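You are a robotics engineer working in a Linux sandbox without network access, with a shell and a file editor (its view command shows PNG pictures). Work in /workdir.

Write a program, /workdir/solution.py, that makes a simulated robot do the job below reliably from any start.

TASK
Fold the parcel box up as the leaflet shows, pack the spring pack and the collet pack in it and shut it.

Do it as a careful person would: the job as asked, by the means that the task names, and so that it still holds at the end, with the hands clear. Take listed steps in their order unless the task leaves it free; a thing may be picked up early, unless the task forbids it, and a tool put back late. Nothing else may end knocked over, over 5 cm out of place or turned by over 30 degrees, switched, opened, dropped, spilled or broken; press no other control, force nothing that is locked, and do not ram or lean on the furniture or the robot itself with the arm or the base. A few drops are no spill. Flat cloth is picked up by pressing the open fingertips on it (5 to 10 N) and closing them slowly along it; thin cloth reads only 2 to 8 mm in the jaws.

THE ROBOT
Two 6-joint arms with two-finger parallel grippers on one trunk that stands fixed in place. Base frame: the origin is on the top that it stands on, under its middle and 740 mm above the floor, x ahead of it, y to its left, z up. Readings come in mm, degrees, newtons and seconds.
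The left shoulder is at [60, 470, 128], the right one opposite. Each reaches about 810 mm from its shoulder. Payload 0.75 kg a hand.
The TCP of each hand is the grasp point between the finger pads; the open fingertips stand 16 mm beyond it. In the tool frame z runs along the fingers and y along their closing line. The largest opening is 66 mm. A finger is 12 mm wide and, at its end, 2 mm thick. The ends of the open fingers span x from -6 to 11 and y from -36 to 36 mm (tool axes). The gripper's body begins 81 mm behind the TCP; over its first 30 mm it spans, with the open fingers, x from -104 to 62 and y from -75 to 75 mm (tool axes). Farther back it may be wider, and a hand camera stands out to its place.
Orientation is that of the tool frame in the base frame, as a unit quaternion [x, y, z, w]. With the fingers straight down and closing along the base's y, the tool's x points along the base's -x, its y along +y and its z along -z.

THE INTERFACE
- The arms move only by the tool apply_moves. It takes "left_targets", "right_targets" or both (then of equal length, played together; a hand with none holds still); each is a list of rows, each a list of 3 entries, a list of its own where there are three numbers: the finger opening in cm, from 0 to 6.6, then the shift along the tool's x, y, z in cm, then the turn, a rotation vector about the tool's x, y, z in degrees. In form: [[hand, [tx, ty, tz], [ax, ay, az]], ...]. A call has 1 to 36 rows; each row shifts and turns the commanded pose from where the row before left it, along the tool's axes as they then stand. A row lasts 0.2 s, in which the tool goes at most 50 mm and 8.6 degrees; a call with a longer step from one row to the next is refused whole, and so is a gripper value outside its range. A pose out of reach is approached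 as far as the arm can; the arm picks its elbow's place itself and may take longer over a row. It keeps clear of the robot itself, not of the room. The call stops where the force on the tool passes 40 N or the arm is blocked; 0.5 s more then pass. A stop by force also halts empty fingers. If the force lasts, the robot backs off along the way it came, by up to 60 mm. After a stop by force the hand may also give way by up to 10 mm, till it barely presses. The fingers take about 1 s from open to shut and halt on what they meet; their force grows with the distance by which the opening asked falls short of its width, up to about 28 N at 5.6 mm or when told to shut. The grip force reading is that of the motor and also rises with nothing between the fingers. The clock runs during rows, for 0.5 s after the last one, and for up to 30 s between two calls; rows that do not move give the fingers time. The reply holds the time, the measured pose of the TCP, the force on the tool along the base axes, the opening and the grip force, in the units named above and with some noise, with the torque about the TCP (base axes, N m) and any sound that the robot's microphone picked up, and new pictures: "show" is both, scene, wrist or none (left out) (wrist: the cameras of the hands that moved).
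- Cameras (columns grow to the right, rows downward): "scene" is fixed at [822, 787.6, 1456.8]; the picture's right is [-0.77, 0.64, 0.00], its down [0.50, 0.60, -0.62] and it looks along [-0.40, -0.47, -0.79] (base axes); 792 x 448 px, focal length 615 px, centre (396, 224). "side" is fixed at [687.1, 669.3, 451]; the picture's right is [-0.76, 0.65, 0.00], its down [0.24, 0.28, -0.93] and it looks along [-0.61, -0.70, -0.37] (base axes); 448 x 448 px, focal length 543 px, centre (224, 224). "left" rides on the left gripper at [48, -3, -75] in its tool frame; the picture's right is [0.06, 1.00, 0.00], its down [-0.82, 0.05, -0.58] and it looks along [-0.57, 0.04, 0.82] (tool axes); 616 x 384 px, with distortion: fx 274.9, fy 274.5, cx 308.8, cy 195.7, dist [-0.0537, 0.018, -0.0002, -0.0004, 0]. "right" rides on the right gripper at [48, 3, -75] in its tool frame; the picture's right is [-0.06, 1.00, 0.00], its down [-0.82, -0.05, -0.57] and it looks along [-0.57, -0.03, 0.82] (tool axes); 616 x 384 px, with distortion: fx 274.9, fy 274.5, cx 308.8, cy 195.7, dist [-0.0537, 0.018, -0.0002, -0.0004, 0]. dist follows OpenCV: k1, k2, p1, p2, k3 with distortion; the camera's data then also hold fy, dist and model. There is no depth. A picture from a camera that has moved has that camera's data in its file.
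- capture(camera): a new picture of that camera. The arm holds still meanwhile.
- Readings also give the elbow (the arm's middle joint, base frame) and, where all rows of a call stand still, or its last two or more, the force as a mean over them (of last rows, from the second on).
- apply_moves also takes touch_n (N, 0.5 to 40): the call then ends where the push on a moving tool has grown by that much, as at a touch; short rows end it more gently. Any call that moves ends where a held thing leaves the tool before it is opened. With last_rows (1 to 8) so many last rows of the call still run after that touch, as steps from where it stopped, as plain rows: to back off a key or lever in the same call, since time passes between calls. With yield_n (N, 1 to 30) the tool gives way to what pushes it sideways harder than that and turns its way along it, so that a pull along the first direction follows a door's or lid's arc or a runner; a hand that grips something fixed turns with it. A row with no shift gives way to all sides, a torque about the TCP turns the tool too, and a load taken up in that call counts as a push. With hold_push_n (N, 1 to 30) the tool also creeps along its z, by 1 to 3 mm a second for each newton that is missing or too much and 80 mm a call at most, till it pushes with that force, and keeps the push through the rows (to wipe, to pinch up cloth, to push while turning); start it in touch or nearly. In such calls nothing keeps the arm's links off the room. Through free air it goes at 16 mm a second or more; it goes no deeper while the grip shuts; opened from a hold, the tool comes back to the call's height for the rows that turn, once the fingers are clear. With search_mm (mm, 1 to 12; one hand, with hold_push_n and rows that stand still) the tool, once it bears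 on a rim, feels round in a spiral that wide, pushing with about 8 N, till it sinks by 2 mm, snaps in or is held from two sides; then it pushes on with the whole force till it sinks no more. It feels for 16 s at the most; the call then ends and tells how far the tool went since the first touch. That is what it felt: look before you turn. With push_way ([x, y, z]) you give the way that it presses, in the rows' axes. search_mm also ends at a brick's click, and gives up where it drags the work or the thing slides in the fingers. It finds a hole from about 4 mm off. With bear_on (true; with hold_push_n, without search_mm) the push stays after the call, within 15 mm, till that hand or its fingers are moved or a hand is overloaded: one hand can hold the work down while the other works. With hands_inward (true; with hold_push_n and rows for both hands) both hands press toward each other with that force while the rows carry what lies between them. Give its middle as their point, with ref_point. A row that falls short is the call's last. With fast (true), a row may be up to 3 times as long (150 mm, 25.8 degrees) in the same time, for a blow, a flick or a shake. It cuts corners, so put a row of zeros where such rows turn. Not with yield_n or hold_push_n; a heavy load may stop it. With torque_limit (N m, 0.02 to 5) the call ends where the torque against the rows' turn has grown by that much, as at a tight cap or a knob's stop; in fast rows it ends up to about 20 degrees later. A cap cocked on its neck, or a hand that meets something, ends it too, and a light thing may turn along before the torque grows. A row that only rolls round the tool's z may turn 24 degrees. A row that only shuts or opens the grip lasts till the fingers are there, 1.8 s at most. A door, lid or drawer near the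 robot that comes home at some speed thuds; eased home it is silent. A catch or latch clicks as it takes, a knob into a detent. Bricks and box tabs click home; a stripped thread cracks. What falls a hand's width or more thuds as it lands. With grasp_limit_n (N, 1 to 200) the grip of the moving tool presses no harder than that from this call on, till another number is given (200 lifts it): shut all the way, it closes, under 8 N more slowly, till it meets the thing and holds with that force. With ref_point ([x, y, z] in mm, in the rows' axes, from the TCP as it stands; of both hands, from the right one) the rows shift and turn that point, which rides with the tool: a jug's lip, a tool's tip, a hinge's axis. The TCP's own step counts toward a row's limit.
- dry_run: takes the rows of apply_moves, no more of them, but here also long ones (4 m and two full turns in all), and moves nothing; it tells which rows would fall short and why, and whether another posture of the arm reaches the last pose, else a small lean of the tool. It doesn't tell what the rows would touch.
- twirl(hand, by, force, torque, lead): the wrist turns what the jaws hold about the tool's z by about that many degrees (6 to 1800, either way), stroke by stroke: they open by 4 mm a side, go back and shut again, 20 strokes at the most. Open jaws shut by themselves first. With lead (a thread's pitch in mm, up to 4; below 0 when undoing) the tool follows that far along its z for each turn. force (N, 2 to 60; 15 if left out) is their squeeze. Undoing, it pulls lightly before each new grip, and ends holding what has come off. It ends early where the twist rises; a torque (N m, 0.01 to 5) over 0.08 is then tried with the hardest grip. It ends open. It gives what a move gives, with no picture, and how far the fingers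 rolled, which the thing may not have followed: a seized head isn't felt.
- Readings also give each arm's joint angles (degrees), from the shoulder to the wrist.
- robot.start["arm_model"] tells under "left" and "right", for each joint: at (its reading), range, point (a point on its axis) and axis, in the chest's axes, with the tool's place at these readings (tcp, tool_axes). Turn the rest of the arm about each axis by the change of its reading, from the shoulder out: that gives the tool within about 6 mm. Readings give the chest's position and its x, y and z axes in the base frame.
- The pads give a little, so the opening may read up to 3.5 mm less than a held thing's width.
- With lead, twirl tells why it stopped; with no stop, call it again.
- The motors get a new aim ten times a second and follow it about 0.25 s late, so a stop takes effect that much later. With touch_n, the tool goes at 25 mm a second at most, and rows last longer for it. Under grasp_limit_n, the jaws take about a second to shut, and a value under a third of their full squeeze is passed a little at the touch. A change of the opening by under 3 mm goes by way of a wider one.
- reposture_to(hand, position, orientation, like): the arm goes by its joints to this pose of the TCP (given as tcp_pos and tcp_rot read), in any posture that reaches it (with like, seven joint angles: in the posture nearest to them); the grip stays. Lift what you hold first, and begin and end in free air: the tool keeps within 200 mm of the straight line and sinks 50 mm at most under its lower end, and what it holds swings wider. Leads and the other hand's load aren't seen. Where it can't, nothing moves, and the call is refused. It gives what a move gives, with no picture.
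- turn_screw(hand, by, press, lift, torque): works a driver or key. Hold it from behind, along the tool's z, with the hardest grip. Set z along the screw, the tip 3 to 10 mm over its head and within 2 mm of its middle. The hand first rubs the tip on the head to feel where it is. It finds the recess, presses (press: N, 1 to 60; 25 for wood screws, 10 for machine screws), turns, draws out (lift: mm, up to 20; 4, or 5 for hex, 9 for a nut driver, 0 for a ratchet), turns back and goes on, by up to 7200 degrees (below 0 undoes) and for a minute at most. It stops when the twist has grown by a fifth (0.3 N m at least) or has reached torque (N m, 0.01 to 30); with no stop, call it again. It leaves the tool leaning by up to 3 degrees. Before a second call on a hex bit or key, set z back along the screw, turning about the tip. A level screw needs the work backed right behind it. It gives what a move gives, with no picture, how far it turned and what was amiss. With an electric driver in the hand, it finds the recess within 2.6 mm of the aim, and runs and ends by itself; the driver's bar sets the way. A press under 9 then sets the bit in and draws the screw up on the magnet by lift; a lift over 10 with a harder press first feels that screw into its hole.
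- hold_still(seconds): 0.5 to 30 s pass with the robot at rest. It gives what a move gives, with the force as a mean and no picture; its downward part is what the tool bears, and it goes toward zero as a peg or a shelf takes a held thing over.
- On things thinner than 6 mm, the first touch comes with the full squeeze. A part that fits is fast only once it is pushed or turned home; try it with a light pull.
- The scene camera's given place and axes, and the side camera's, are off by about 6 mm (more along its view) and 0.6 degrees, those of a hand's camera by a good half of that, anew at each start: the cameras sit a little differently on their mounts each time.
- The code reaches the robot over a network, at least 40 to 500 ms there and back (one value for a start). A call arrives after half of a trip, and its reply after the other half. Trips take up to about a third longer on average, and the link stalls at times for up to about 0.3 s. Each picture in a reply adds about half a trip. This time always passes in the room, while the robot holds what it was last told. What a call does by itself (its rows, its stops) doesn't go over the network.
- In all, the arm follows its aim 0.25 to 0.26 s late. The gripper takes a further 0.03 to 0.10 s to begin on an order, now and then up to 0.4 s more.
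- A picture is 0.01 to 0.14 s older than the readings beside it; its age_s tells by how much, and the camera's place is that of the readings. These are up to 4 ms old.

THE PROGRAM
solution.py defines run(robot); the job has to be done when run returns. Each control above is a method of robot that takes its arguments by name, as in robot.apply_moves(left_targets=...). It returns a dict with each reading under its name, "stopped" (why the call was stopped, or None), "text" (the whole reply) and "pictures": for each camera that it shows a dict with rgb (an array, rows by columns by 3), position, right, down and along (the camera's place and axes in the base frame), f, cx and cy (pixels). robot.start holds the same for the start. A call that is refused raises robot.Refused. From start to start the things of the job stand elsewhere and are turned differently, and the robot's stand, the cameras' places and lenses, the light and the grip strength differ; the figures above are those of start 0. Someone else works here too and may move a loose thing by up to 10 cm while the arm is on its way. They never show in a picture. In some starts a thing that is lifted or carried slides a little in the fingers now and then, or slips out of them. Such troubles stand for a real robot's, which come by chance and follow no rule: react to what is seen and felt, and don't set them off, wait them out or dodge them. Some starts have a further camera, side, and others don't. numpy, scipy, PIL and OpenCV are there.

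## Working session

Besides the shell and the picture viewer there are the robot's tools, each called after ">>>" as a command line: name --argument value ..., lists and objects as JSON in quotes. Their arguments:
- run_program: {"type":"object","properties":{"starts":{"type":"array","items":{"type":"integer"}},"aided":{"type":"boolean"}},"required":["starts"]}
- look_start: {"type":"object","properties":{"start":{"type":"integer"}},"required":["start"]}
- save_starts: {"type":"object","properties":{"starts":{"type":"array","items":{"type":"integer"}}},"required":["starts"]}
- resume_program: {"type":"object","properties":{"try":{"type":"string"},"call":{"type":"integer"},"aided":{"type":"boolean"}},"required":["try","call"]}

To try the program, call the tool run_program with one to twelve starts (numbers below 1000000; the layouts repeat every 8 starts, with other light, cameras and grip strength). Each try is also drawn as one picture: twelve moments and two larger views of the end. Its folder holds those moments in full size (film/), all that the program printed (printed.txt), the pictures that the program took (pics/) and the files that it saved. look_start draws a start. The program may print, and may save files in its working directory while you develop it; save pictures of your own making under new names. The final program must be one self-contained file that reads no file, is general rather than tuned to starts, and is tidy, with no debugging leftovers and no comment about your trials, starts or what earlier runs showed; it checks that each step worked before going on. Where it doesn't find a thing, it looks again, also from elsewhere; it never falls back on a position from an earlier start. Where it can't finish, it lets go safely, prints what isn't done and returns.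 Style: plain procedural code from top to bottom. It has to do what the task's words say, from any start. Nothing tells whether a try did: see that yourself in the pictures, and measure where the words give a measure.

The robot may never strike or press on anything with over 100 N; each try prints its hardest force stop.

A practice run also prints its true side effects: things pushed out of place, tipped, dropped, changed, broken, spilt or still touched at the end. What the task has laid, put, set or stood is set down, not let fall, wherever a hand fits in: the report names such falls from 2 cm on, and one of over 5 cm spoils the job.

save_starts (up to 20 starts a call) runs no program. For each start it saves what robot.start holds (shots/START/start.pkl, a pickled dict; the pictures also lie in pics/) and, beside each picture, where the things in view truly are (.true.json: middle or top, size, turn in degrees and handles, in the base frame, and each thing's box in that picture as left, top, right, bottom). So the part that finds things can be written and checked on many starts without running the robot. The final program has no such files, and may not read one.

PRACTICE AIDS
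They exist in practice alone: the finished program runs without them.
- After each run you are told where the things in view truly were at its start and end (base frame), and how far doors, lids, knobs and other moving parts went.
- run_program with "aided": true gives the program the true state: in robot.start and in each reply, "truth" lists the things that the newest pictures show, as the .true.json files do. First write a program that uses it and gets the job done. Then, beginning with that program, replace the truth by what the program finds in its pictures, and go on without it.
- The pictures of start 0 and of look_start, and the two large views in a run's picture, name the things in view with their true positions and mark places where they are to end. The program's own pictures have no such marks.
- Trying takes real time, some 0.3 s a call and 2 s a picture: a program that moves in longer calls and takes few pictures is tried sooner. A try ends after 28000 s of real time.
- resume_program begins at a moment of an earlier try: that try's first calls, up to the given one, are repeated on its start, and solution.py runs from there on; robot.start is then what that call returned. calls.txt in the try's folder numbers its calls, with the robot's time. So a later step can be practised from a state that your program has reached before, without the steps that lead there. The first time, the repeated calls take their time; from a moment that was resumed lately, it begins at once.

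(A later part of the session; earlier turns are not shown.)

```bash
cd /workdir; cat dev/e_lid.py
```

```text
def tipped(angle):
    """The motion that tips the box onto its front edge."""
    return S['box'] @ turned(np.array([0, 98.1, 0]), [-np.radians(angle), 0, 0]) @ inv(S['box'])


def pinch_front():
    h, pinch = S['F'], front_pinch()
    hover(F=(raised(pinch, 80), 36))
    move({h: [(pinch, 36), (pinch, 0)]}, step=15, rest=3)
    check_grip(h, 5, 13)


def release_front():
    move({S['F']: [(None, 36)]}, rest=3)
    move({S['F']: [(raised(goal(S['F']), 75), None)]})


def slide_box(to):
    """Slide the box by its front wall."""
    pinch_front()
    S['box'] = to
    move({S['F']: [(front_pinch(), 0)]}, step=10, turn=2, rest=2)
    release_front()


def lid_grasp(r=22, **folds):
    return flap_grasp('flap', folds, 0, [-1, 0, 0], r)


def ears(b, z, lean):
    """The pose in which the front hand's half-open fingers bear on both back ears, with their tips at (b, z)."""
    return tool([0, b, z], -tilted(toward(S['F']), lean), toward(S['F']), (8, 0, 16))


def raise_back():
    """Tip the box to lift the lid off the bench, take the lid by its flap, push the ears in and raise the back wall."""
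    h, k, pinch = S['F'], S['K'], front_pinch()

    flat = dict(back=-3, lid=0, flap=0)
    pinch_front()
    hover(K=(tipped(30) @ lid_grasp(75, **flat), 66))
    move({h: [(tipped(t) @ pinch, 0) for t in range(0, 31, 5)]}, step=8, turn=3, rest=3)
    snap('tipped'); where(h)
    move({k: [(tipped(30) @ lid_grasp(**flat), grip) for grip in (66, 0)]}, rest=4)
    move({h: [(tipped(30 - t) @ pinch, 0) for t in range(0, 31, 5)],
          k: [(tipped(30 - t) @ lid_grasp(back=t / 5 - 3, lid=t / 6, flap=0.7 * t), 0) for t in range(0, 31, 5)]}, step=8, turn=3)
    check_grip(k, 0.8, 6)
    release_front()
    hover(F=(ears(-140, 80, 22), 56))
    move({h: [(ears(-145, 10, 10), 56)]}, free=[h])
    move({h: [(ears(-80, 10, 10), 56)]}, step=8)
    snap('ears')
    move({h: [(ears(-80, 8, 45), 56)]}, free=[h])
    move({h: [(ears(-80, 3, 45), 56), (pressed(h, ears(-80, 3, 45), -20 * UP, (8, 0, 16)), 56)]}, step=8)
    move({k: [(lid_grasp(back=t, lid=min(9, 5 + t / 4), flap=21 - 0.42 * t), 0) for t in np.linspace(3, 92, 15)]}, step=12, turn=3)
    snap('back'); where(k)
    move({k: [(lid_grasp(back=92 - 60 * t, lid=9 - 11 * t, flap=18 * t - 18), 0) for t in np.linspace(0, 1, 8)]}, step=15)
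    move({k: [(None, 40)]}, rest=3)
    move({k: [(lid_grasp(70, back=30, lid=0, flap=0), 40), (raised(lid_grasp(70, back=30, lid=0, flap=0), 70), 40)]})
    move({h: [(ears(-80, 3, 45), 10), (ears(-80, 14, 45), 10)]}, step=8)
    move({h: [(ears(-50, 40, 35), 10), (ears(-20, 90, 20), 10)]})


def crease_wing(s):
    """Pinch one of the lid's wings and bend it over."""
    h, k, name, slant = S['F'], S['K'], ('wing', s), np.radians(29 - 14 * s)

    def grasp(angle, back=0):
        P = panel_pose(name, {**S['folds'], name: angle})
        z = np.array([-s * np.sin(slant), np.cos(slant), 0])
        x = np.array([-s * np.cos(slant), -np.sin(slant), 0])
        return tool(at(P, np.array([s * 108, -292, 1.5]) - back * z), P[:3, :3] @ z, P[:3, :3] @ x, (3, 0, 16))

    hold, start = holding_pose(h, 0, -30, 30), S['folds'][name]
    hover(K=(raised(grasp(start, 40), 70), 50), F=(raised(hold, 90), 0))
    hold_down(h, hold, 20)
    move({k: [(grasp(start, 39), 50)]}, free=[k])
    move({k: [(grasp(start), 50), (grasp(start), 0)]}, step=12, rest=4)
    check_grip(k, 0.8, 6)
    move({k: [(grasp(t), 0) for t in np.linspace(start, 110, 12)]}, turn=6)
    snap('over'); where(k)
    move({k: [(grasp(t), 0) for t in range(105, 59, -10)]}, turn=6)
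    move({k: [(None, 30)]}, rest=3)
    move({k: [(grasp(60, 40), 30), (raised(grasp(60, 40), 70), 30)]})
    lift_off(h, hold)


def crease_flap():
    """Pinch the lid's flap and bend it over."""
    h, k = S['F'], S['K']
    hold = holding_pose(h, 0, -30, 30)
    hover(K=(raised(lid_grasp(58), 80), 50), F=(raised(hold, 90), 0))
    hold_down(h, hold, 20)
    move({k: [(lid_grasp(56), 50)]}, free=[k])
    move({k: [(lid_grasp(), 50), (lid_grasp(), 0)]}, rest=4)
    check_grip(k, 0.8, 6)
    move({k: [(lid_grasp(back=23, lid=3, flap=t), 0) for t in np.linspace(S['folds']['flap'], 120, 13)]}, step=15)
    snap('flap'); where(k)
    move({k: [(lid_grasp(back=23, lid=3, flap=t), 0) for t in range(110, 59, -10)]}, step=15)
    move({k: [(None, 40)]}, rest=3)
    move({k: [(lid_grasp(70, back=23, lid=3, flap=58), 40)]})
    lift_off(h, hold)


# ---- Packing ----

def other_pack(name):
    return next(n for n in PACKS if n != name)


def pack_grasp(P, lean=0, back=0):
    """The grasp across a pack that lies at pose P: from above, or leaning away from the mast and so far back from its middle."""
    P = inv(S['box']) @ P
    out = P[:3, 0] * np.copysign(1, P[0, 0])
    return tool(P[:3, 3] + (3 + lean / 14) * UP + back * out, -tilted(out, lean), -out, (3, 0, 16))


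def at_base(P):
    return np.linalg.norm(off_base(P[:3, 3])) < 118


def leaning_out(spot, lean):
    """The pose that puts the fingertips on this spot, leaning away from the arm's own base."""
    B = inv(S['box'])
    out = B[:3, :3] @ unit(from_base(spot))
    out = unit([max(out[0], 0.25), out[1], 0])
    return tool(at(B, spot), -tilted(out, lean), -out, (-2, 0, 16))


def over_pack(P, height):
    """The pose and opening from which the front hand's camera looks down on a pack."""
    if at_base(P):
        return leaning_out(P[:3, 3] - off_base(P[:3, 3]) + 135 * unit(off_base(P[:3, 3])) + height * UP, 35), 66
    return raised(pack_grasp(P), height) @ mat([27, 0, 0]), 66


def in_box(P):
    return np.abs(at(inv(S['box']), P[:3, 3])).max() < 80


def see_pack(view, name, P, reach=60):
    """A pack's pose, if the view shows it lying flat near P."""
    clear, P = search_pack(view, name, P[:3, 3], reach, 1.25, 3 * in_box(P))
    packed(name, clear, P)  # DEBUG
    return P if clear > 0.3 else None


def inspect_pack(name, P):
    """Look at a pack's supposed place from right above; give its pose (on the arm's base, a spot on it) or None, and the view."""
    hover(F=over_pack(P, 115))
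    view = glance([S['F']])[0]
    seen = see_pack(view, name, P)
    return search_foot(view, name) if seen is None and at_base(P) else seen, view


def likely_places(name):
    """Places where a pack may lie: first those that pictures from afar suggest, then those on the arm's own base."""
    side = np.sign(S['box'][1, 1])
    for x in (None, 130, 0):
        if x is None:
            go_to_rest()
        else:
            hover(F=over_pack(mat([x, 270 * side, 0]), 190))
        finds = [search_pack(view, name, S['box'][:3, 3] * [0.8, 3, 0], 420, 2.5, 0) for view in (scene_view(), *glance(HANDS))]
        yield from (P for clear, P in sorted(finds, key=lambda find: -find[0]) if clear > 0.08)
    yield from (mat(S[S['F']]['pt'][0] * [1, 1, 0] + [x, y * side, 0]) for x, y in ((-10, -90), (60, -70)))


def find_pack(name):
    """Seek a pack; give its pose and a close view of it."""
    for guess in likely_places(name):
        P, view = inspect_pack(name, guess)
        if P is not None:
            return P, view
    raise Mishap(f'the {name} pack is not to be seen')


def way_clear(name, P, view):
    """The shortest shift of a pack that gives the fingers room: beside the arm's own base, the box's walls and the other pack."""
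    other = other_pack(name)
    beside = see_pack(view, other, P, 150)
    grid = np.arange(-144, 145, 6)
    shifts = np.stack(np.meshgrid(grid, grid, [0]), -1).reshape(-1, 3)
    shifts = shifts[np.argsort(np.linalg.norm(shifts, axis=1))]

    def room(shifts, tall, low):
        spots = np.array([(x, y, 0) for x in np.linspace(-1, 1, 7) for y in (-1, 0, 1)])
        reach = np.abs(at(inv(S['box']), at(P, spots * tall) + shifts[:, None])[..., :2]).max(2)
        gaps = 88 - reach if in_box(P) else reach - 99
        if beside is not None:
            near = np.abs(at(inv(beside), at(P, spots * low) + shifts[:, None])[..., :2]) - [PACKS[other][0] / 2, 22.5]
            gaps = np.minimum(gaps, near.max(2))
        return gaps.min(1)

    ends, size = P[:3, 3] + shifts, (PACKS[name][0] / 2, 22.5, 0)
    spare = np.minimum(room(shifts, (25, 52, 0), (14, 37, 0)), np.linalg.norm(from_base(ends), axis=1) - 200)
    passage = np.min([room(shifts * t, size, size) for t in (0.25, 0.5, 0.75, 1)], 0)
    good = (spare > 18) & (passage >= min(passage[0], 5)) & (ends[:, 0] > 15) & (ends[:, 0] < 300)
    return None if spare[0] > 0 else shifts[good.argmax()]


def draw_pack(P, shift):
    """Draw a pack along the bench under two fingertips."""
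    h, B, radius = S['F'], inv(S['box']), from_base(P[:3, 3])
    distance = np.linalg.norm(radius)
    spot = P[:3, 3] + np.clip(140 / distance - 1, 0, 0.12) * radius + 18 * UP
    across = B[:3, :3] @ P[:3, 1] * np.copysign(1, P[:3, 1] @ radius)
    press = leaning_out(spot, 25) if distance < 230 else tool(at(B, spot), -UP, -across, (-2, 0, 16))
    hover(F=(raised(press, 95), 30))
    hold_down(h, press, 9)
    move({h: [(pressed(h, mat(1.04 * shift) @ press, -9 * UP), 30)]}, step=10, rest=2)
    lift_off(h, mat(shift) @ press)


def draw_from_base(spot):
    """Draw a pack off the arm's base, where the fingers may not go, by pressing the free end of the held pack on this spot of it."""
    h, out = S['F'], unit(off_base(spot))
    way = unit([max(out[0], 0.25), out[1], 0])

    def nose(along, z):
        """The pose that holds the pack nose down, with the lower edge of its free end so far along the way, at height z."""
        B = inv(S['box'])
        return tool(at(B, spot + along * way + z * UP), -tilted(B[:3, :3] @ out, 16), -B[:3, :3] @ out, (49, 0, 55)), 0

    hover(F=nose(45, 75))
    move({h: [nose(0, 27)]}, free=[h], rest=2)
    snap('above')
    move({h: [nose(0, 16), nose(0, 16), nose(70, 11)]}, step=4)
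    snap('drawn'); where(h, (49, 0, 55))
    move({h: [nose(70, 75)]})
    check_grip(h, 40, 48)


def carry_pack(name, P, stuck):
    """Take a pack up and set it down in the free half of the box; give its place there. On the way it may free a stuck pack."""
    h, slant = S['F'], () if stuck is None else (30, 60 - PACKS[name][0] / 2)
    move({h: [over_pack(P, 25)]}, free=[h])
    P, before = see_pack(glance([h])[0], name, P), P
    if P is None or apart(P, before)[0] > 6:
        raise Mishap(f'the {name} pack has moved')
    taken = any(at(inv(S['box']), Q[:3, 3])[1] < 0 for Q in S['packed'].values())
    place = mat(at(S['box'], [0, 33 if taken else -33, 3]), frame(UP, S['box'][:3, 0]))
    grasp, put, gate = (pack_grasp(T, *slant) for T in (P, place, mat(at(S['box'], [0, 135, 3]), place[:3, :3])))
    move({h: [(raised(grasp, 22), 60)]}, step=10)
    move({h: [(grasp, 60)]}, step=5, touch_n=22)
    move({h: [(None, 0)]}, rest=3)
    where(h)
    check_grip(h, 40, 48)
    fault(h, grasp, gate, put)  # DEBUG
    route = [grasp, put] if in_box(P) else [grasp, gate, put]
    if stuck is not None:
        move({h: [(raised(T, 75), 0) for T in (grasp, gate)]})
        draw_from_base(stuck[:3, 3])
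        hover(F=(raised(gate, 75), 0))
        route = [put]
    move({h: [(raised(T, 75), 0) for T in route]})
    check_grip(h, 40, 48)
    move({h: [(raised(put, 26), 0)]}, free=[h])
    move({h: [(put, 0)]}, step=5)
    check_grip(h, 40, 48)
    move({h: [(None, 54)]}, rest=3)
    move({h: [(raised(put, 85), 54)]})
    return place


def put_pack(name, stuck=None):
    """Make room for the fingers round a pack and carry it into the box; give its place there."""
    other = other_pack(name)
    for _ in range(5):
        P, view = inspect_pack(name, S['packed'].pop(name)) if name in S['packed'] else (None, None)
        if P is None:
            P, view = find_pack(name)
        shift = way_clear(name, P, view)
        if shift is not None and in_box(P):
            return P
        if at_base(P) and stuck is None:
            S['packed'][other] = put_pack(other, P)
        elif shift is None or not shift.any():
            return carry_pack(name, P, stuck)
        else:
            draw_pack(P, shift)
        look([S['folds']])
    raise Mishap(f'the {name} pack does not come clear')


def fill_box(*names):
    """Put in each of these packs that is not yet there, and see that all of them lie flat in the box."""
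    for name in names:
        if name not in S['packed']:
            S['packed'][name] = put_pack(name)
    for name in names[::-1]:
        P = inspect_pack(name, S['packed'].pop(name))[0]
        if P is None or not in_box(P):
            raise Mishap(f'the {name} pack does not lie in its place')
        S['packed'][name] = P


# ---- Shutting the lid ----

def lid_frame(back, lid):
    """The lid's frame: origin in the middle of its crease, y along it toward the flap, z out of its outer face."""
    return panel_pose('lid', dict(back=back, lid=lid)) @ mat([0, -149.5, 1.5], np.diag([1.0, -1, -1]))


def raised_lid(angle):
    """The lid's frame when it is lifted to this angle from the bench; the back wall takes most of the angle, till it stands."""
    back = min(90, angle - np.interp(angle, [30, 115], [7, 28]))
    return lid_frame(back, angle - back)


def lid_corner(angle, a, force=0, off=0):
    """The lid hand astride the lid's far corner: one fingertip behind the lid, the other on the wing, a from the middle."""
    L, depth = raised_lid(angle), np.interp(angle, [30, 80], [8, 31])
    slant, dive = np.radians(np.interp(angle, [30, 115, 150], [66, 20, -10])), np.arcsin((depth + 1.5) / 66)
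    line, out = np.array([np.cos(dive), 0, -np.sin(dive)]), np.array([np.sin(dive), 0, np.cos(dive)])
    z = -np.cos(slant) * out - np.sin(slant) * np.array([0, 1, 0])
    x = np.cross(z, line)
    T = tool(at(L, [a, 146, off - depth] - 33 * line), L[:3, :3] @ z, L[:3, :3] @ x * -np.sign(x[1]), (3, 0, 16))
    return pressed(S['K'], T, [-force, 0, 0]), 66


def lid_flank(angle, a, force=0):
    """The front hand's shut fingers laid across the near wing, as far as its crease, a from the lid's middle."""
    T = tool(at(raised_lid(angle), [-a, 126, -4]), [0.4, -0.77, -0.5], [0.14, 0.6, -0.8], (3, 0, 16))
    return pressed(S['F'], T, [force, 0, 0]), 0


def free_back(angle):
    """Push in the ears, which come out over the back wall when the lid falls open, and lift the lid to this angle."""
    h, k = S['F'], S['K']
    release_front()
    hover(F=(ears(-135, 90, 22), 56))
    move({h: [(ears(-138, 25, 12), 56)]}, free=[h])
    move({h: [(pressed(h, ears(-136, 4, lean), -6 * UP, (8, 0, 16)), 56) for lean in (12, 28, 45)]}, step=6, turn=4)
    snap('leant')
    move({h: [(ears(-128, 20, 45), 56)], k: [lid_corner(t, 125) for t in np.linspace(35, angle, 4)]}, step=8, rest=2)
    snap('lifted')
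    move({h: [(None, 10)]}, rest=3)
    move({h: [(ears(-70, 80, 35), 10)]})
    snap('left')
    pinch_front()


def tuck_wings():
    """Raise the lid, squeeze its wings together and lower them in between the side walls."""
    h, k = S['F'], S['K']
    under, pinch, start = lid_corner(30, 125, 0, 25)[0], front_pinch(), 35
    tip = np.clip((34 - S['folds']['back'] - S['folds']['lid']) / 2, 0, 12)
    pinch_front()
    hover(K=(raised(under @ mat([0, 0, -70]), 165), 66))
    move({h: [(tipped(tip) @ pinch, 0)]}, turn=3)
    move({k: [(under @ mat([0, 0, -70]), 66), (under, 66)]})
    move({h: [(pinch, 0)], k: [lid_corner(30, 125)]}, step=8, turn=3)
    if S['folds']['back'] < 18:
        start = max(46, S['folds']['back'] + S['folds']['lid'] + 20)
        free_back(start)
    S['folds'].update(back=12, lid=28)  # about how the lid lies from now on, should it spring back
    # Going past the angle and back takes the spring out of the lid, which would push the box away once it is let go.
    move({k: [lid_corner(t, np.interp(t, [30, 100], [125, 117])) for t in (*np.linspace(start, 123, 15), 115)]}, step=15, turn=4)
    release_front()
    hover(F=(lid_flank(115, 122)[0] @ mat([0, 0, -70]), 0))
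    move({h: [lid_flank(115, 122)]}, free=[h])
    tips('beside')  # DEBUG
    move({h: [lid_flank(115, 93, 2)], k: [lid_corner(115, 104, 2)]}, step=5)
    tips('half')  # DEBUG
    move({h: [lid_flank(115, 90, 6)], k: [lid_corner(115, 83, 6)]}, step=5, rest=2)
    tips('squeezed')  # DEBUG
    angles = np.linspace(115, 152, 10)
    move({h: [lid_flank(t, 90, 6) for t in angles], k: [lid_corner(t, 83, 6) for t in angles]}, step=8, turn=3)
    tips('lowered')  # DEBUG
    move({h: [lid_flank(152, 92), lid_flank(152, 115)], k: [lid_corner(152, 90), lid_corner(152, 100)]}, step=8)
    move({h: [(raised(goal(h), 90), None)], k: [lid_corner(135, 105), lid_corner(110, 180)]})


def tuck_flap():
    """Bend the flap in behind the front wall, with the other hand behind the box, and press the lid home."""
    h, k = S['F'], S['K']

    def astride(angle, l, off=0, force=0):
        L = lid_frame(90, angle)
        T, gap = two_tips(at(L, [0, l, off - 17])[1:], at(L, [0, 160, off + 1.5])[1:], -30, 1)
        return (pressed(h, T, [0, -force, 0]) if force else T), min(66, gap + 1)

    def behind(b, force=0, up=0):
        T = tool([-30, b, 44 + up], -tilted(toward(k), 40), toward(k), (-2, 0, 16))
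        return (pressed(k, T, [0, force, 0]) if force else T), 50

    angle = S['folds']['lid'] + S['folds']['back'] - 90
    hover(F=astride(angle, 208, 60), K=behind(-130, 0, 70))
    move({h: [astride(angle, 208), astride(68, 208)]}, step=10)
    move({k: [behind(-115), behind(-99)]}, step=12)
    move({h: [astride(70, 197), astride(70, 179, 0, 8)], k: [behind(-98), behind(-98, 8)]}, step=4, rest=4)
    snap('flap'); where(h); where(k)
    move({h: [astride(t, 179, 0, 8) for t in (76, 82)]}, step=4, rest=2)
    snap('lid82'); where(h)
    move({h: [astride(82, 185), astride(82, 208)], k: [behind(-98), behind(-99)]}, step=4, rest=3)
    T, gap = astride(90, 208)
    move({h: [(T, gap), (pressed(h, T, -10 * UP), gap)]}, step=5, rest=2)
    snap('home'); where(h)
    move({h: [(T, gap), astride(90, 208, 15), astride(90, 208, 90)], k: [behind(-100), behind(-120), behind(-130, 0, 90)]})
```

```bash
cd /workdir; cat dev/c_see.py
```

```text
# ---- Seeing ----

def make_rims():
    """A map of the flat blank's panels (1 mm a pixel), and points along their rims: panel, place, way out, cut or creased."""
    chart, rims = np.full((620, 320), 255, np.uint8), []
    for i, (name, (_, _, _, outline)) in enumerate(PANELS.items()):
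        poly = np.array(outline, float)
        cv2.fillPoly(chart, [np.int32((poly + CHART) * 16)], i, shift=4)
        sense = np.sign(cv2.contourArea(np.float32(poly), True))
        for p, q in zip(poly, np.roll(poly, -1, 0)):
            length = np.linalg.norm(q - p)
            way = (q - p) / length
            creases = [n for n, (parent, point, out, _) in PANELS.items()
                       if parent and name in (n, parent) and np.abs((np.array([p, q]) - point) @ out).max() < 0.01]
            if length > 12 and name not in creases:
                rims += [[i, *(p + s * way), sense * way[1], -sense * way[0], not creases]
                         for s in np.linspace(3, length - 3, int(length / 5))]
    return chart, np.array(rims)


SURE = 0.45  # the support from which a fit of the box needs no further search
CHART = np.array([160, 390])  # the box's middle on the map
MAP, RIMS = make_rims()


def all_panels(box, folds):
    return np.array([box @ panel_pose(name, folds) for name in PANELS])


def pixel(image, uv, outside=0):
    """The image's values at these pixels."""
    u, v = np.rint(uv[..., 0]).astype(int), np.rint(uv[..., 1]).astype(int)
    inside = (u >= 0) & (v >= 0) & (u < image.shape[1]) & (v < image.shape[0])
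    return np.where(inside, image[v * inside, u * inside], outside)


def given_pose(picture):
    return mat(picture['position'], ortho(np.column_stack([picture[k] for k in ('right', 'down', 'along')])))


def warmth(rgb):
    """How much redder than blue a colour is: above 0 for card, below 0 for the bench."""
    return (rgb[..., 0] - rgb[..., 2]) / (rgb.sum(-1) + 30)


def card_gain(rgb):
    """Colour gains that give the card among these pixels its usual tone."""
    card = rgb[(warmth(rgb) > 0.06) & (rgb.max(-1) > 80)]
    return np.float32([200, 174, 134] / np.median(card, 0) if len(card) > 50 else np.ones(3))


def camera_traits(pictures):
    """A hand camera's colour gains, and the pixels that its own fingers leave free."""
    rgb = np.float32([cv2.GaussianBlur(p['rgb'], (0, 0), 1) for p in pictures])
    gain = card_gain(rgb)
    fingers = np.uint8((rgb * gain).max((0, 3)) < 140)
    return gain, cv2.dilate(cv2.morphologyEx(fingers, cv2.MORPH_OPEN, np.ones((7, 7))), np.ones((9, 9))) == 0


def make_view(picture, T, gain, free):
    """A picture with its camera, and maps of what looks like card and what like the bench."""
    rgb = cv2.GaussianBlur(np.float32(picture['rgb']) * gain, (0, 0), 0.7)
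    return dict(T=T, rgb=rgb, f=np.array([picture['f'], picture.get('fy', picture['f'])]), centre=np.array([picture['cx'], picture['cy']]),
                dist=picture.get('dist', np.zeros(5)), free=free, card=free & (warmth(rgb) > 0.05), bench=free & (warmth(rgb) < -0.04))


def project(view, T, points):
    """The pixels at which a camera at pose T shows these points."""
    p = (points - T[:3, 3]) @ T[:3, :3]
    x = p[..., :2] / np.maximum(p[..., 2:], 1)
    r = np.minimum((x * x).sum(-1, keepdims=True), 3)
    return view['centre'] + view['f'] * x * (1 + r * (view['dist'][0] + r * view['dist'][1]))


def colours(view, points):
    """The colours that a view shows at these points."""
    uv = project(view, view['T'], points)
    return np.stack([pixel(view['rgb'][..., i], uv) for i in range(3)], -1)


def fixed_view(picture):
    """The view of a fixed camera, with its colours set by the card on the bench before the robot."""
    plain = make_view(picture, given_pose(picture), np.float32(1), np.ones(picture['rgb'].shape[:2], bool))
    bench = np.mgrid[100:300:4, -250:250:4, :1].reshape(3, -1).T
    return make_view(picture, plain['T'], card_gain(colours(plain, bench)), plain['free'])


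def depth_along(poses, eye, ways):
    """How far along each ray, in its own lengths, the first panel lies."""
    eyes, ways = np.einsum('pi,pij->pj', eye - poses[:, :3, 3], poses[:, :3, :3]), ways @ poses[:, :3, :3]
    t = (1.5 - eyes[:, 2:]) / np.where(np.abs(ways[..., 2]) > 1e-6, ways[..., 2], 1e-6)
    hit = pixel(MAP, eyes[:, None, :2] + t[..., None] * ways[..., :2] + CHART, 255) == np.arange(len(poses))[:, None]
    return np.where(hit & (t > 0), t, np.inf).min(0)


def rim_points(poses, panel, local):
    return np.einsum('nij,nj->ni', poses[panel, :3, :3], local) + poses[panel, :3, 3]


def outline(view, T, poses, rims=RIMS):
    """The rim points that should show as edges: panel, place on it, pixel, way out in the picture, and whether no card lies beyond."""
    panel, eye, cut = rims[:, 0].astype(int), T[:3, 3], rims[:, 5] > 0
    middle, out = np.c_[rims[:, 1:3], np.full(len(rims), 1.5)], np.c_[rims[:, 3:5], np.zeros(len(rims))]
    sight = middle - np.einsum('pi,pij->pj', eye - poses[:, :3, 3], poses[:, :3, :3])[panel]
    aside = cross(cross(out, UP), sight)
    aside *= (np.sign((aside * out).sum(1)) / np.linalg.norm(aside, axis=1))[:, None]
    local = middle + 1.5 * np.where(cut[:, None], np.sign(aside) * UP, aside)
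    points, ahead, beyond = (rim_points(poses, panel, p) for p in (local, local + cross(out, UP), local + 2.5 * aside))
    uv, distance = project(view, T, points), np.linalg.norm(sight, axis=1)
    normal = (project(view, T, ahead) - uv)[:, ::-1] * [1, -1]
    normal *= (np.sign(((project(view, T, beyond) - uv) * normal).sum(1)) / (np.linalg.norm(normal, axis=1) + 1e-9))[:, None]
    before, behind = ((depth_along(poses, eye, p - eye) - 1) * distance for p in (points, beyond))
    keep = ((points - eye) @ T[:3, 2] > 30) & (pixel(view['free'], uv) > 0) & (before > -2) & (behind > np.where(cut, -2, 15))
    return panel[keep], local[keep], uv[keep], normal[keep], np.isinf(behind[keep])


def find_edges(view, uv, normal, width):
    """The likeliest edge of card along each normal, and how surely it is one (0 to 1)."""
    steps = np.arange(-width - 2.5, width + 2.6, 0.5)
    line = uv[:, None] + steps[:, None] * normal[:, None]
    rgb = np.mean([cv2.remap(view['rgb'], np.float32(line + s * normal[:, None, ::-1] * [1, -1]), None, cv2.INTER_LINEAR,
                             borderMode=cv2.BORDER_REPLICATE) for s in (-2, -1, 0, 1, 2)], 0)
    warm, change = warmth(rgb), (rgb[:, 3:-5] - rgb[:, 5:-3]) / (rgb[:, 4:-4].mean(2, keepdims=True) + 30)
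    cooler = np.clip((warm[:, :-8] - warm[:, 8:] - 0.04) / 0.08, 0, 1) * (warm[:, 8:] < 0.05)
    strength = 2.5 * cooler * (change[..., 0] - change[..., 2]) + (1 - cooler) * np.abs(change.mean(2))
    before, peak, after, steps = strength[:, :-2], strength[:, 1:-1], strength[:, 2:], steps[5:-5]
    sound = (peak >= np.maximum(before, after)) & (warm[:, :-10] > 0.05) & pixel(view['free'], line[:, 5:-5])
    best = np.arange(len(uv)), (peak * sound * (1 - 0.5 * (steps / width) ** 2)).argmax(1)
    shift = steps + 0.25 * (after - before) / np.maximum(2 * peak - before - after, 1e-3) * sound
    return shift[best], np.clip((peak * sound - 0.03) / 0.2, 0, 1)[best]


def support(views, box, folds, width=2.5):
    """How well the views bear out this state of the box, and how many edge points they should show."""
    poses, scores = all_panels(box, folds), []
    for view in views:
        _, _, uv, normal, _ = outline(view, view['T'], poses)
        if len(uv):
            scores += list(find_edges(view, uv, normal, width)[1] - 0.25 - 0.5 * pixel(view['bench'], uv - (width + 1) * normal))
    return sum(scores), len(scores)


def shifted(box, a, b, turn):
    return box @ mat([a, b, 0], rotm([0, 0, turn]))


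def search_box(views, box, folds, reach, turns, margin):
    """The place near box where most of its outline has card inside and bench outside, and how much of it does."""
    grid = np.arange(-reach, reach + 1, margin)
    shifts = np.stack(np.meshgrid(grid, grid, [0]), -1).reshape(-1, 1, 3)
    best = -1e9, box
    for turn in np.radians(turns):
        B, score = shifted(box, 0, 0, turn), 0
        poses = all_panels(B, folds)
        for view in views:
            panel, local, _, normal, clear = outline({**view, 'free': view['free'] | True}, view['T'], poses, RIMS[::3])
            points, normal = rim_points(poses, panel, local)[clear], normal[clear]
            uv = project(view, view['T'], points + shifts)
            step = normal * (margin * view['f'][0] / np.linalg.norm(points - view['T'][:3, 3], axis=1))[:, None]
            score = score + ((pixel(view['card'], uv - step) & pixel(view['bench'], uv + step)) - pixel(view['bench'], uv - step)).sum(1)
        if score.max() > best[0]:
            best = score.max(), mat(shifts[score.argmax(), 0]) @ B
    return best


def fit_edges(views, box, folds, loose, slack, widths, used=RIMS):
    """Fit the box's place, the loose creases (name: degrees) and the cameras (slack: mm, degrees) to the edges in the views."""
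    names = [n for n in loose if n in PANELS]
    spread = np.r_[np.array(loose.get('box', (0, 0)))[[0, 0, 1]] * [1, 1, np.pi / 180], [loose[n] for n in names],
                   np.tile(np.repeat([slack[0], np.radians(slack[1])], 3), len(views))]

    def state(x):
        x = x * spread
        return (shifted(box, *x[:3]), {**folds, **{n: folds[n] + d for n, d in zip(names, x[3:])}},
                [v['T'] @ mat(c[:3], rotm(c[3:])) for v, c in zip(views, x[3 + len(names):].reshape(-1, 6))])

    def offsets(x):
        B, angles, cameras = state(x)
        poses = all_panels(B, angles)
        return np.concatenate([((project(v, T, rim_points(poses, panel, local)) - uv) * normal).sum(1)
                               for v, T, (panel, local, uv, normal, _) in zip(views, cameras, rims)])

    x, unit_steps = np.zeros(len(spread)), np.eye(len(spread))
    for width in widths:
        B, angles, cameras = state(x)
        rims = [outline(v, T, all_panels(B, angles), used) for v, T in zip(views, cameras)]
        edges = [find_edges(v, uv, normal, width) for v, (_, _, uv, normal, _) in zip(views, rims) if len(uv)]
        shift, sure = np.concatenate(edges + [np.zeros((2, 0))], 1)
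        J = np.column_stack([offsets(x + 0.01 * e) / 0.01 for e in unit_steps])
        step, noise = np.zeros(len(x)), max(0.7, width / 4)
        for scale in (3, 2, 1, 1):
            weight = sure / (1 + ((J @ step - shift) / noise / scale) ** 2) ** 2 / (2 * noise) ** 2
            H = J.T @ (J * weight[:, None]) + unit_steps
            step = np.linalg.solve(H, J.T @ (weight * shift) - x)
        x += step
    B, angles, cameras = state(x)
    return dict(box=B, folds=angles, cameras=cameras, cover=np.linalg.inv(H) * np.outer(spread, spread),
                seen=sure[np.abs(J @ step - shift) < 1.2].sum(), expected=len(sure))


def hangs_on(name, creases):
    """Whether a panel moves with any of these creases."""
    return name is not None and (name in creases or hangs_on(PANELS[name][0], creases))


def fit_state(views, box, guess, creases):
    """The box's place and these creases' angles, sought from a guess: how well the views bear them out, and both.

    A free crease springs back to under 75 degrees. One that is guessed to be held further over keeps its angle, save the lid's."""
    folds, free = guess, [name for name in PANELS if name in creases and (guess[name] < 75 or name == 'lid')]
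    firm = RIMS[~np.array([hangs_on(name, free) for name in PANELS])[RIMS[:, 0].astype(int)]]
    box = fit_edges(views, box, folds, {'box': (10, 3)}, (0.3, 0.06), (12, 8, 5, 3), firm if len(firm) > 200 else RIMS)['box']
    for span in (90, 16)[:len(free) + 1]:
        for name in free:
            angles = [guess[name], folds[name], *(a for a in range(0, 73, 4) if abs(a - folds[name]) <= span)]
            states = [{**folds, name: a} for a in angles]
            if name == 'lid' and 'back' in free and span == 90:
                states += [{**folds, 'back': b, 'lid': a} for b in range(0, 49, 8) for a in range(0, 41, 4)]
            folds = max(states, key=lambda f: support(views, box, f, 3)[0] - min(abs(f[name] - guess[name]) / 3, 9))
        fit = fit_edges(views, box, folds, {'box': (5, 2), **dict.fromkeys(free, 5)}, (0.5, 0.1), (4, 3, 2))
        box, folds = fit['box'], {**folds, **{name: np.clip(fit['folds'][name], -3, 95 if name == 'lid' else 74) for name in free}}
    score, points = support(views, box, folds)
    return score / max(points, 150), box, folds


def locate(views, box, guesses, creases):
    """The best fit from any of these guesses at the folds: at first near the box's last place, then far and wide."""
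    def best():
        return fits[np.argmax([fit[0] + 0.03 * (i % len(guesses) == 0) for i, fit in enumerate(fits)])]

    fits = [fit_state(views, box, folds, creases) for folds in guesses]
    if best()[0] < SURE:
        fits += [fit_state(views, search_box(views, box, folds, 130, range(-24, 25, 3), 7)[1], folds, creases) for folds in guesses]
    for shift in ((6, 0), (-6, 0), (0, 6), (0, -6)):
        if best()[0] < SURE:
            fits += [fit_state(views, shifted(best()[1], *shift, 0), folds, creases) for folds in guesses]
    return best()


def camera_pose(h, q):
    return fk(S[h], q + S[h]['off'])[0] @ S[h]['mount']


def calibrate(shots, box):
    """Correct each arm's model from views (hand, joints, picture) of the flat blank; give the blank's place and how many views agree."""
    spread = np.r_[np.tile(np.r_[np.full(6, 0.035), 5, 5, 0.006, 0.006, 3, 3, 6, 0.006, 0.006, 0.006], 2), 100, 100, 0.5]

    def state(x):
        x = x * spread
        return {h: (y[:6], mat([*y[6:8], 0]) @ turned(S[h]['pt'][0] * [1, 1, 0], [*y[8:10], 0]),
                    S[h]['mount'] @ mat(y[10:13], rotm(y[13:])))
                for h, y in zip(HANDS, x[:32].reshape(2, 16))}, shifted(box, *x[32:])

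    def camera(h, q, off, stand, mount):
        return stand @ fk(S[h], q + S[h]['off'] + off)[0] @ mount

    def misses(x):
        arms, B = state(x)
        errors = [(inv(B @ T) @ camera(h, q, *arms[h]), L) for h, q, T, L in sights]
        return np.concatenate([L @ np.r_[D[:3, 3], rotv(D[:3, :3])] for D, L in errors] + [x])

    x = np.zeros(len(spread))
    for rough in (True, False):
        (arms, B), sights = state(x), []
        for h, q, picture in shots:
            view = make_view(picture, camera(h, q, *arms[h]), *S[h]['traits'])
            near = search_box([view], B, S['folds'], 64, np.arange(-9, 10, 1.5), 8)[1] if rough else B
            slack, widths = ((12, 4), (16, 12, 8, 6, 4, 3, 2, 2)) if rough else ((6, 1.2), (6, 4, 3, 2, 2))
            fit = fit_edges([view], near, S['folds'], {}, slack, widths)
            if fit['seen'] > 50:
                cover = fit['cover'][-6:, -6:] + np.diag(np.repeat([0.2, 0.001], 3) ** 2)
                sights.append((h, q, inv(near) @ fit['cameras'][0], np.linalg.cholesky(np.linalg.inv(cover)).T))
        result = least_squares(misses, least_squares(misses, x, loss='soft_l1').x, loss='cauchy', f_scale=2.5)
        x = result.x
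    agree = [s[0] for s, miss in zip(sights, result.fun[:-len(x)].reshape(-1, 6)) if np.abs(miss).max() < 3]
    S['dbg'] = result, sights  # DEBUG
    return (*state(x), min(agree.count(h) for h in HANDS))


def correct_arm(h, off, stand, mount):
    """Build the errors that were found into an arm's model."""
    A = S[h]
    A.update(off=A['off'] + off, goal=A['goal'] + off, mount=mount, pt=at(stand, A['pt']), ax=A['ax'] @ stand[:3, :3].T,
             lim=A['lim'] + np.c_[np.maximum(off, 0), np.minimum(off, 0)], **{k: stand @ A[k] for k in ('stand', 'T', 'cmd')})


def from_base(points):
    """The level way from the front hand's shoulder to these points."""
    return (points - S[S['F']]['pt'][0]) * [1, 1, 0]


def off_base(point):
    """The level way to a point from the front hand's base, which reaches back behind the shoulder."""
    return np.maximum(from_base(point), [0, -np.inf, 0])


def search_pack(view, name, centre, reach, cell, floor):
    """Where a pack shows, by its white label in a coloured rim or, upturned, by its plain outline: how clearly, and its pose."""
    length, strong, weak = PACKS[name]
    tint = np.log((view['rgb'][..., strong] + 10) / (view['rgb'][..., weak] + 10))
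    maps = np.dstack([np.abs(tint) + (view['rgb'].max(2) < 90), tint]).astype(np.float32)
    grid = np.arange(-reach - 60, reach + 61, cell)
    plane = np.stack(np.meshgrid(grid, grid, [0]), -1)[:, :, 0]

    def along_sides(image, inset):
        """For each place of the pack, the image's mean on strips so far inside its two ends and the halves of its two sides."""
        ends, sides = (cv2.blur(image, tuple(int(w / cell) | 1 for w in window)) for window in ((2, 30), (length / 3, 2)))
        return np.array([np.roll(ends, round(s * (length / 2 - inset) / cell), 1) for s in (1, -1)] +
                        [np.roll(sides, (round(s * (22.5 - inset) / cell), round(t * length / 4 / cell)), (0, 1))
                         for s in (1, -1) for t in (1, -1)])

    best = 0, None
    for yaw in np.radians(np.arange(0, 180, 2 * cell)):
        T = mat([*centre[:2], floor], rotm([0, 0, yaw]))
        top, foot = (cv2.remap(maps, np.float32(project(view, view['T'], at(T, plane) + z * UP)), None, cv2.INTER_LINEAR) for z in (18, 0))
        rim = along_sides(top[..., 1], 2.5)
        label = rim - along_sides(top[..., 0], 8)
        around = np.minimum(along_sides(top[..., 1], -3), along_sides(foot[..., 1], -3))
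        plain = np.minimum(rim, along_sides(foot[..., 1], 2.5)) - around.clip(0.3)
        score = np.maximum(label.min(0) + 0.3 * label.mean(0), plain.min(0)) * (np.hypot(plane[..., 0], plane[..., 1]) <= reach)
        S['dbg'] = label.min(0).max(), plain.min(0).max()  # DEBUG
        if score.max() > best[0]:
            best = score.max(), T @ mat(plane.reshape(-1, 3)[score.argmax()])
    return best


def search_foot(view, name):
    """The spot beside the arm's turret where most of a pack shows on the base's dark foot, if any of its coloured rim does."""
    _, strong, weak = PACKS[name]
    side, best = np.sign(S['box'][1, 1]), (0.05, None)
    ways = [(x, -76, 0) for x in range(-60, 0, 6)] + [76 * rotm([0, 0, a])[:, 0] for a in np.radians(range(-90, 0, 5))]
    for spot in S[S['F']]['pt'][0] * [1, 1, 0] + np.multiply(ways, [1, side, 0]):
        patch = at(mat(spot, frame(UP, off_base(spot))), np.mgrid[0:20, -20:21, 18:19].reshape(3, -1).T)
        rgb = colours(view, patch[np.linalg.norm(from_base(patch), axis=1) < 98])
        rim = (rgb[:, strong] > 70) & (rgb[:, strong] + 10 > 2 * (rgb[:, weak] + 10))
        shown = (rim | (rgb.max(1) > 110)).sum() / len(patch) * (rim.sum() > 12)
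        S['dbg'] = S.get('foot', []).append((round(shown, 2), int(rim.sum()), int(np.median(rgb.max(1)))))  # DEBUG
        if shown > best[0]:
            best = shown, mat(spot)
    return best[1]
```

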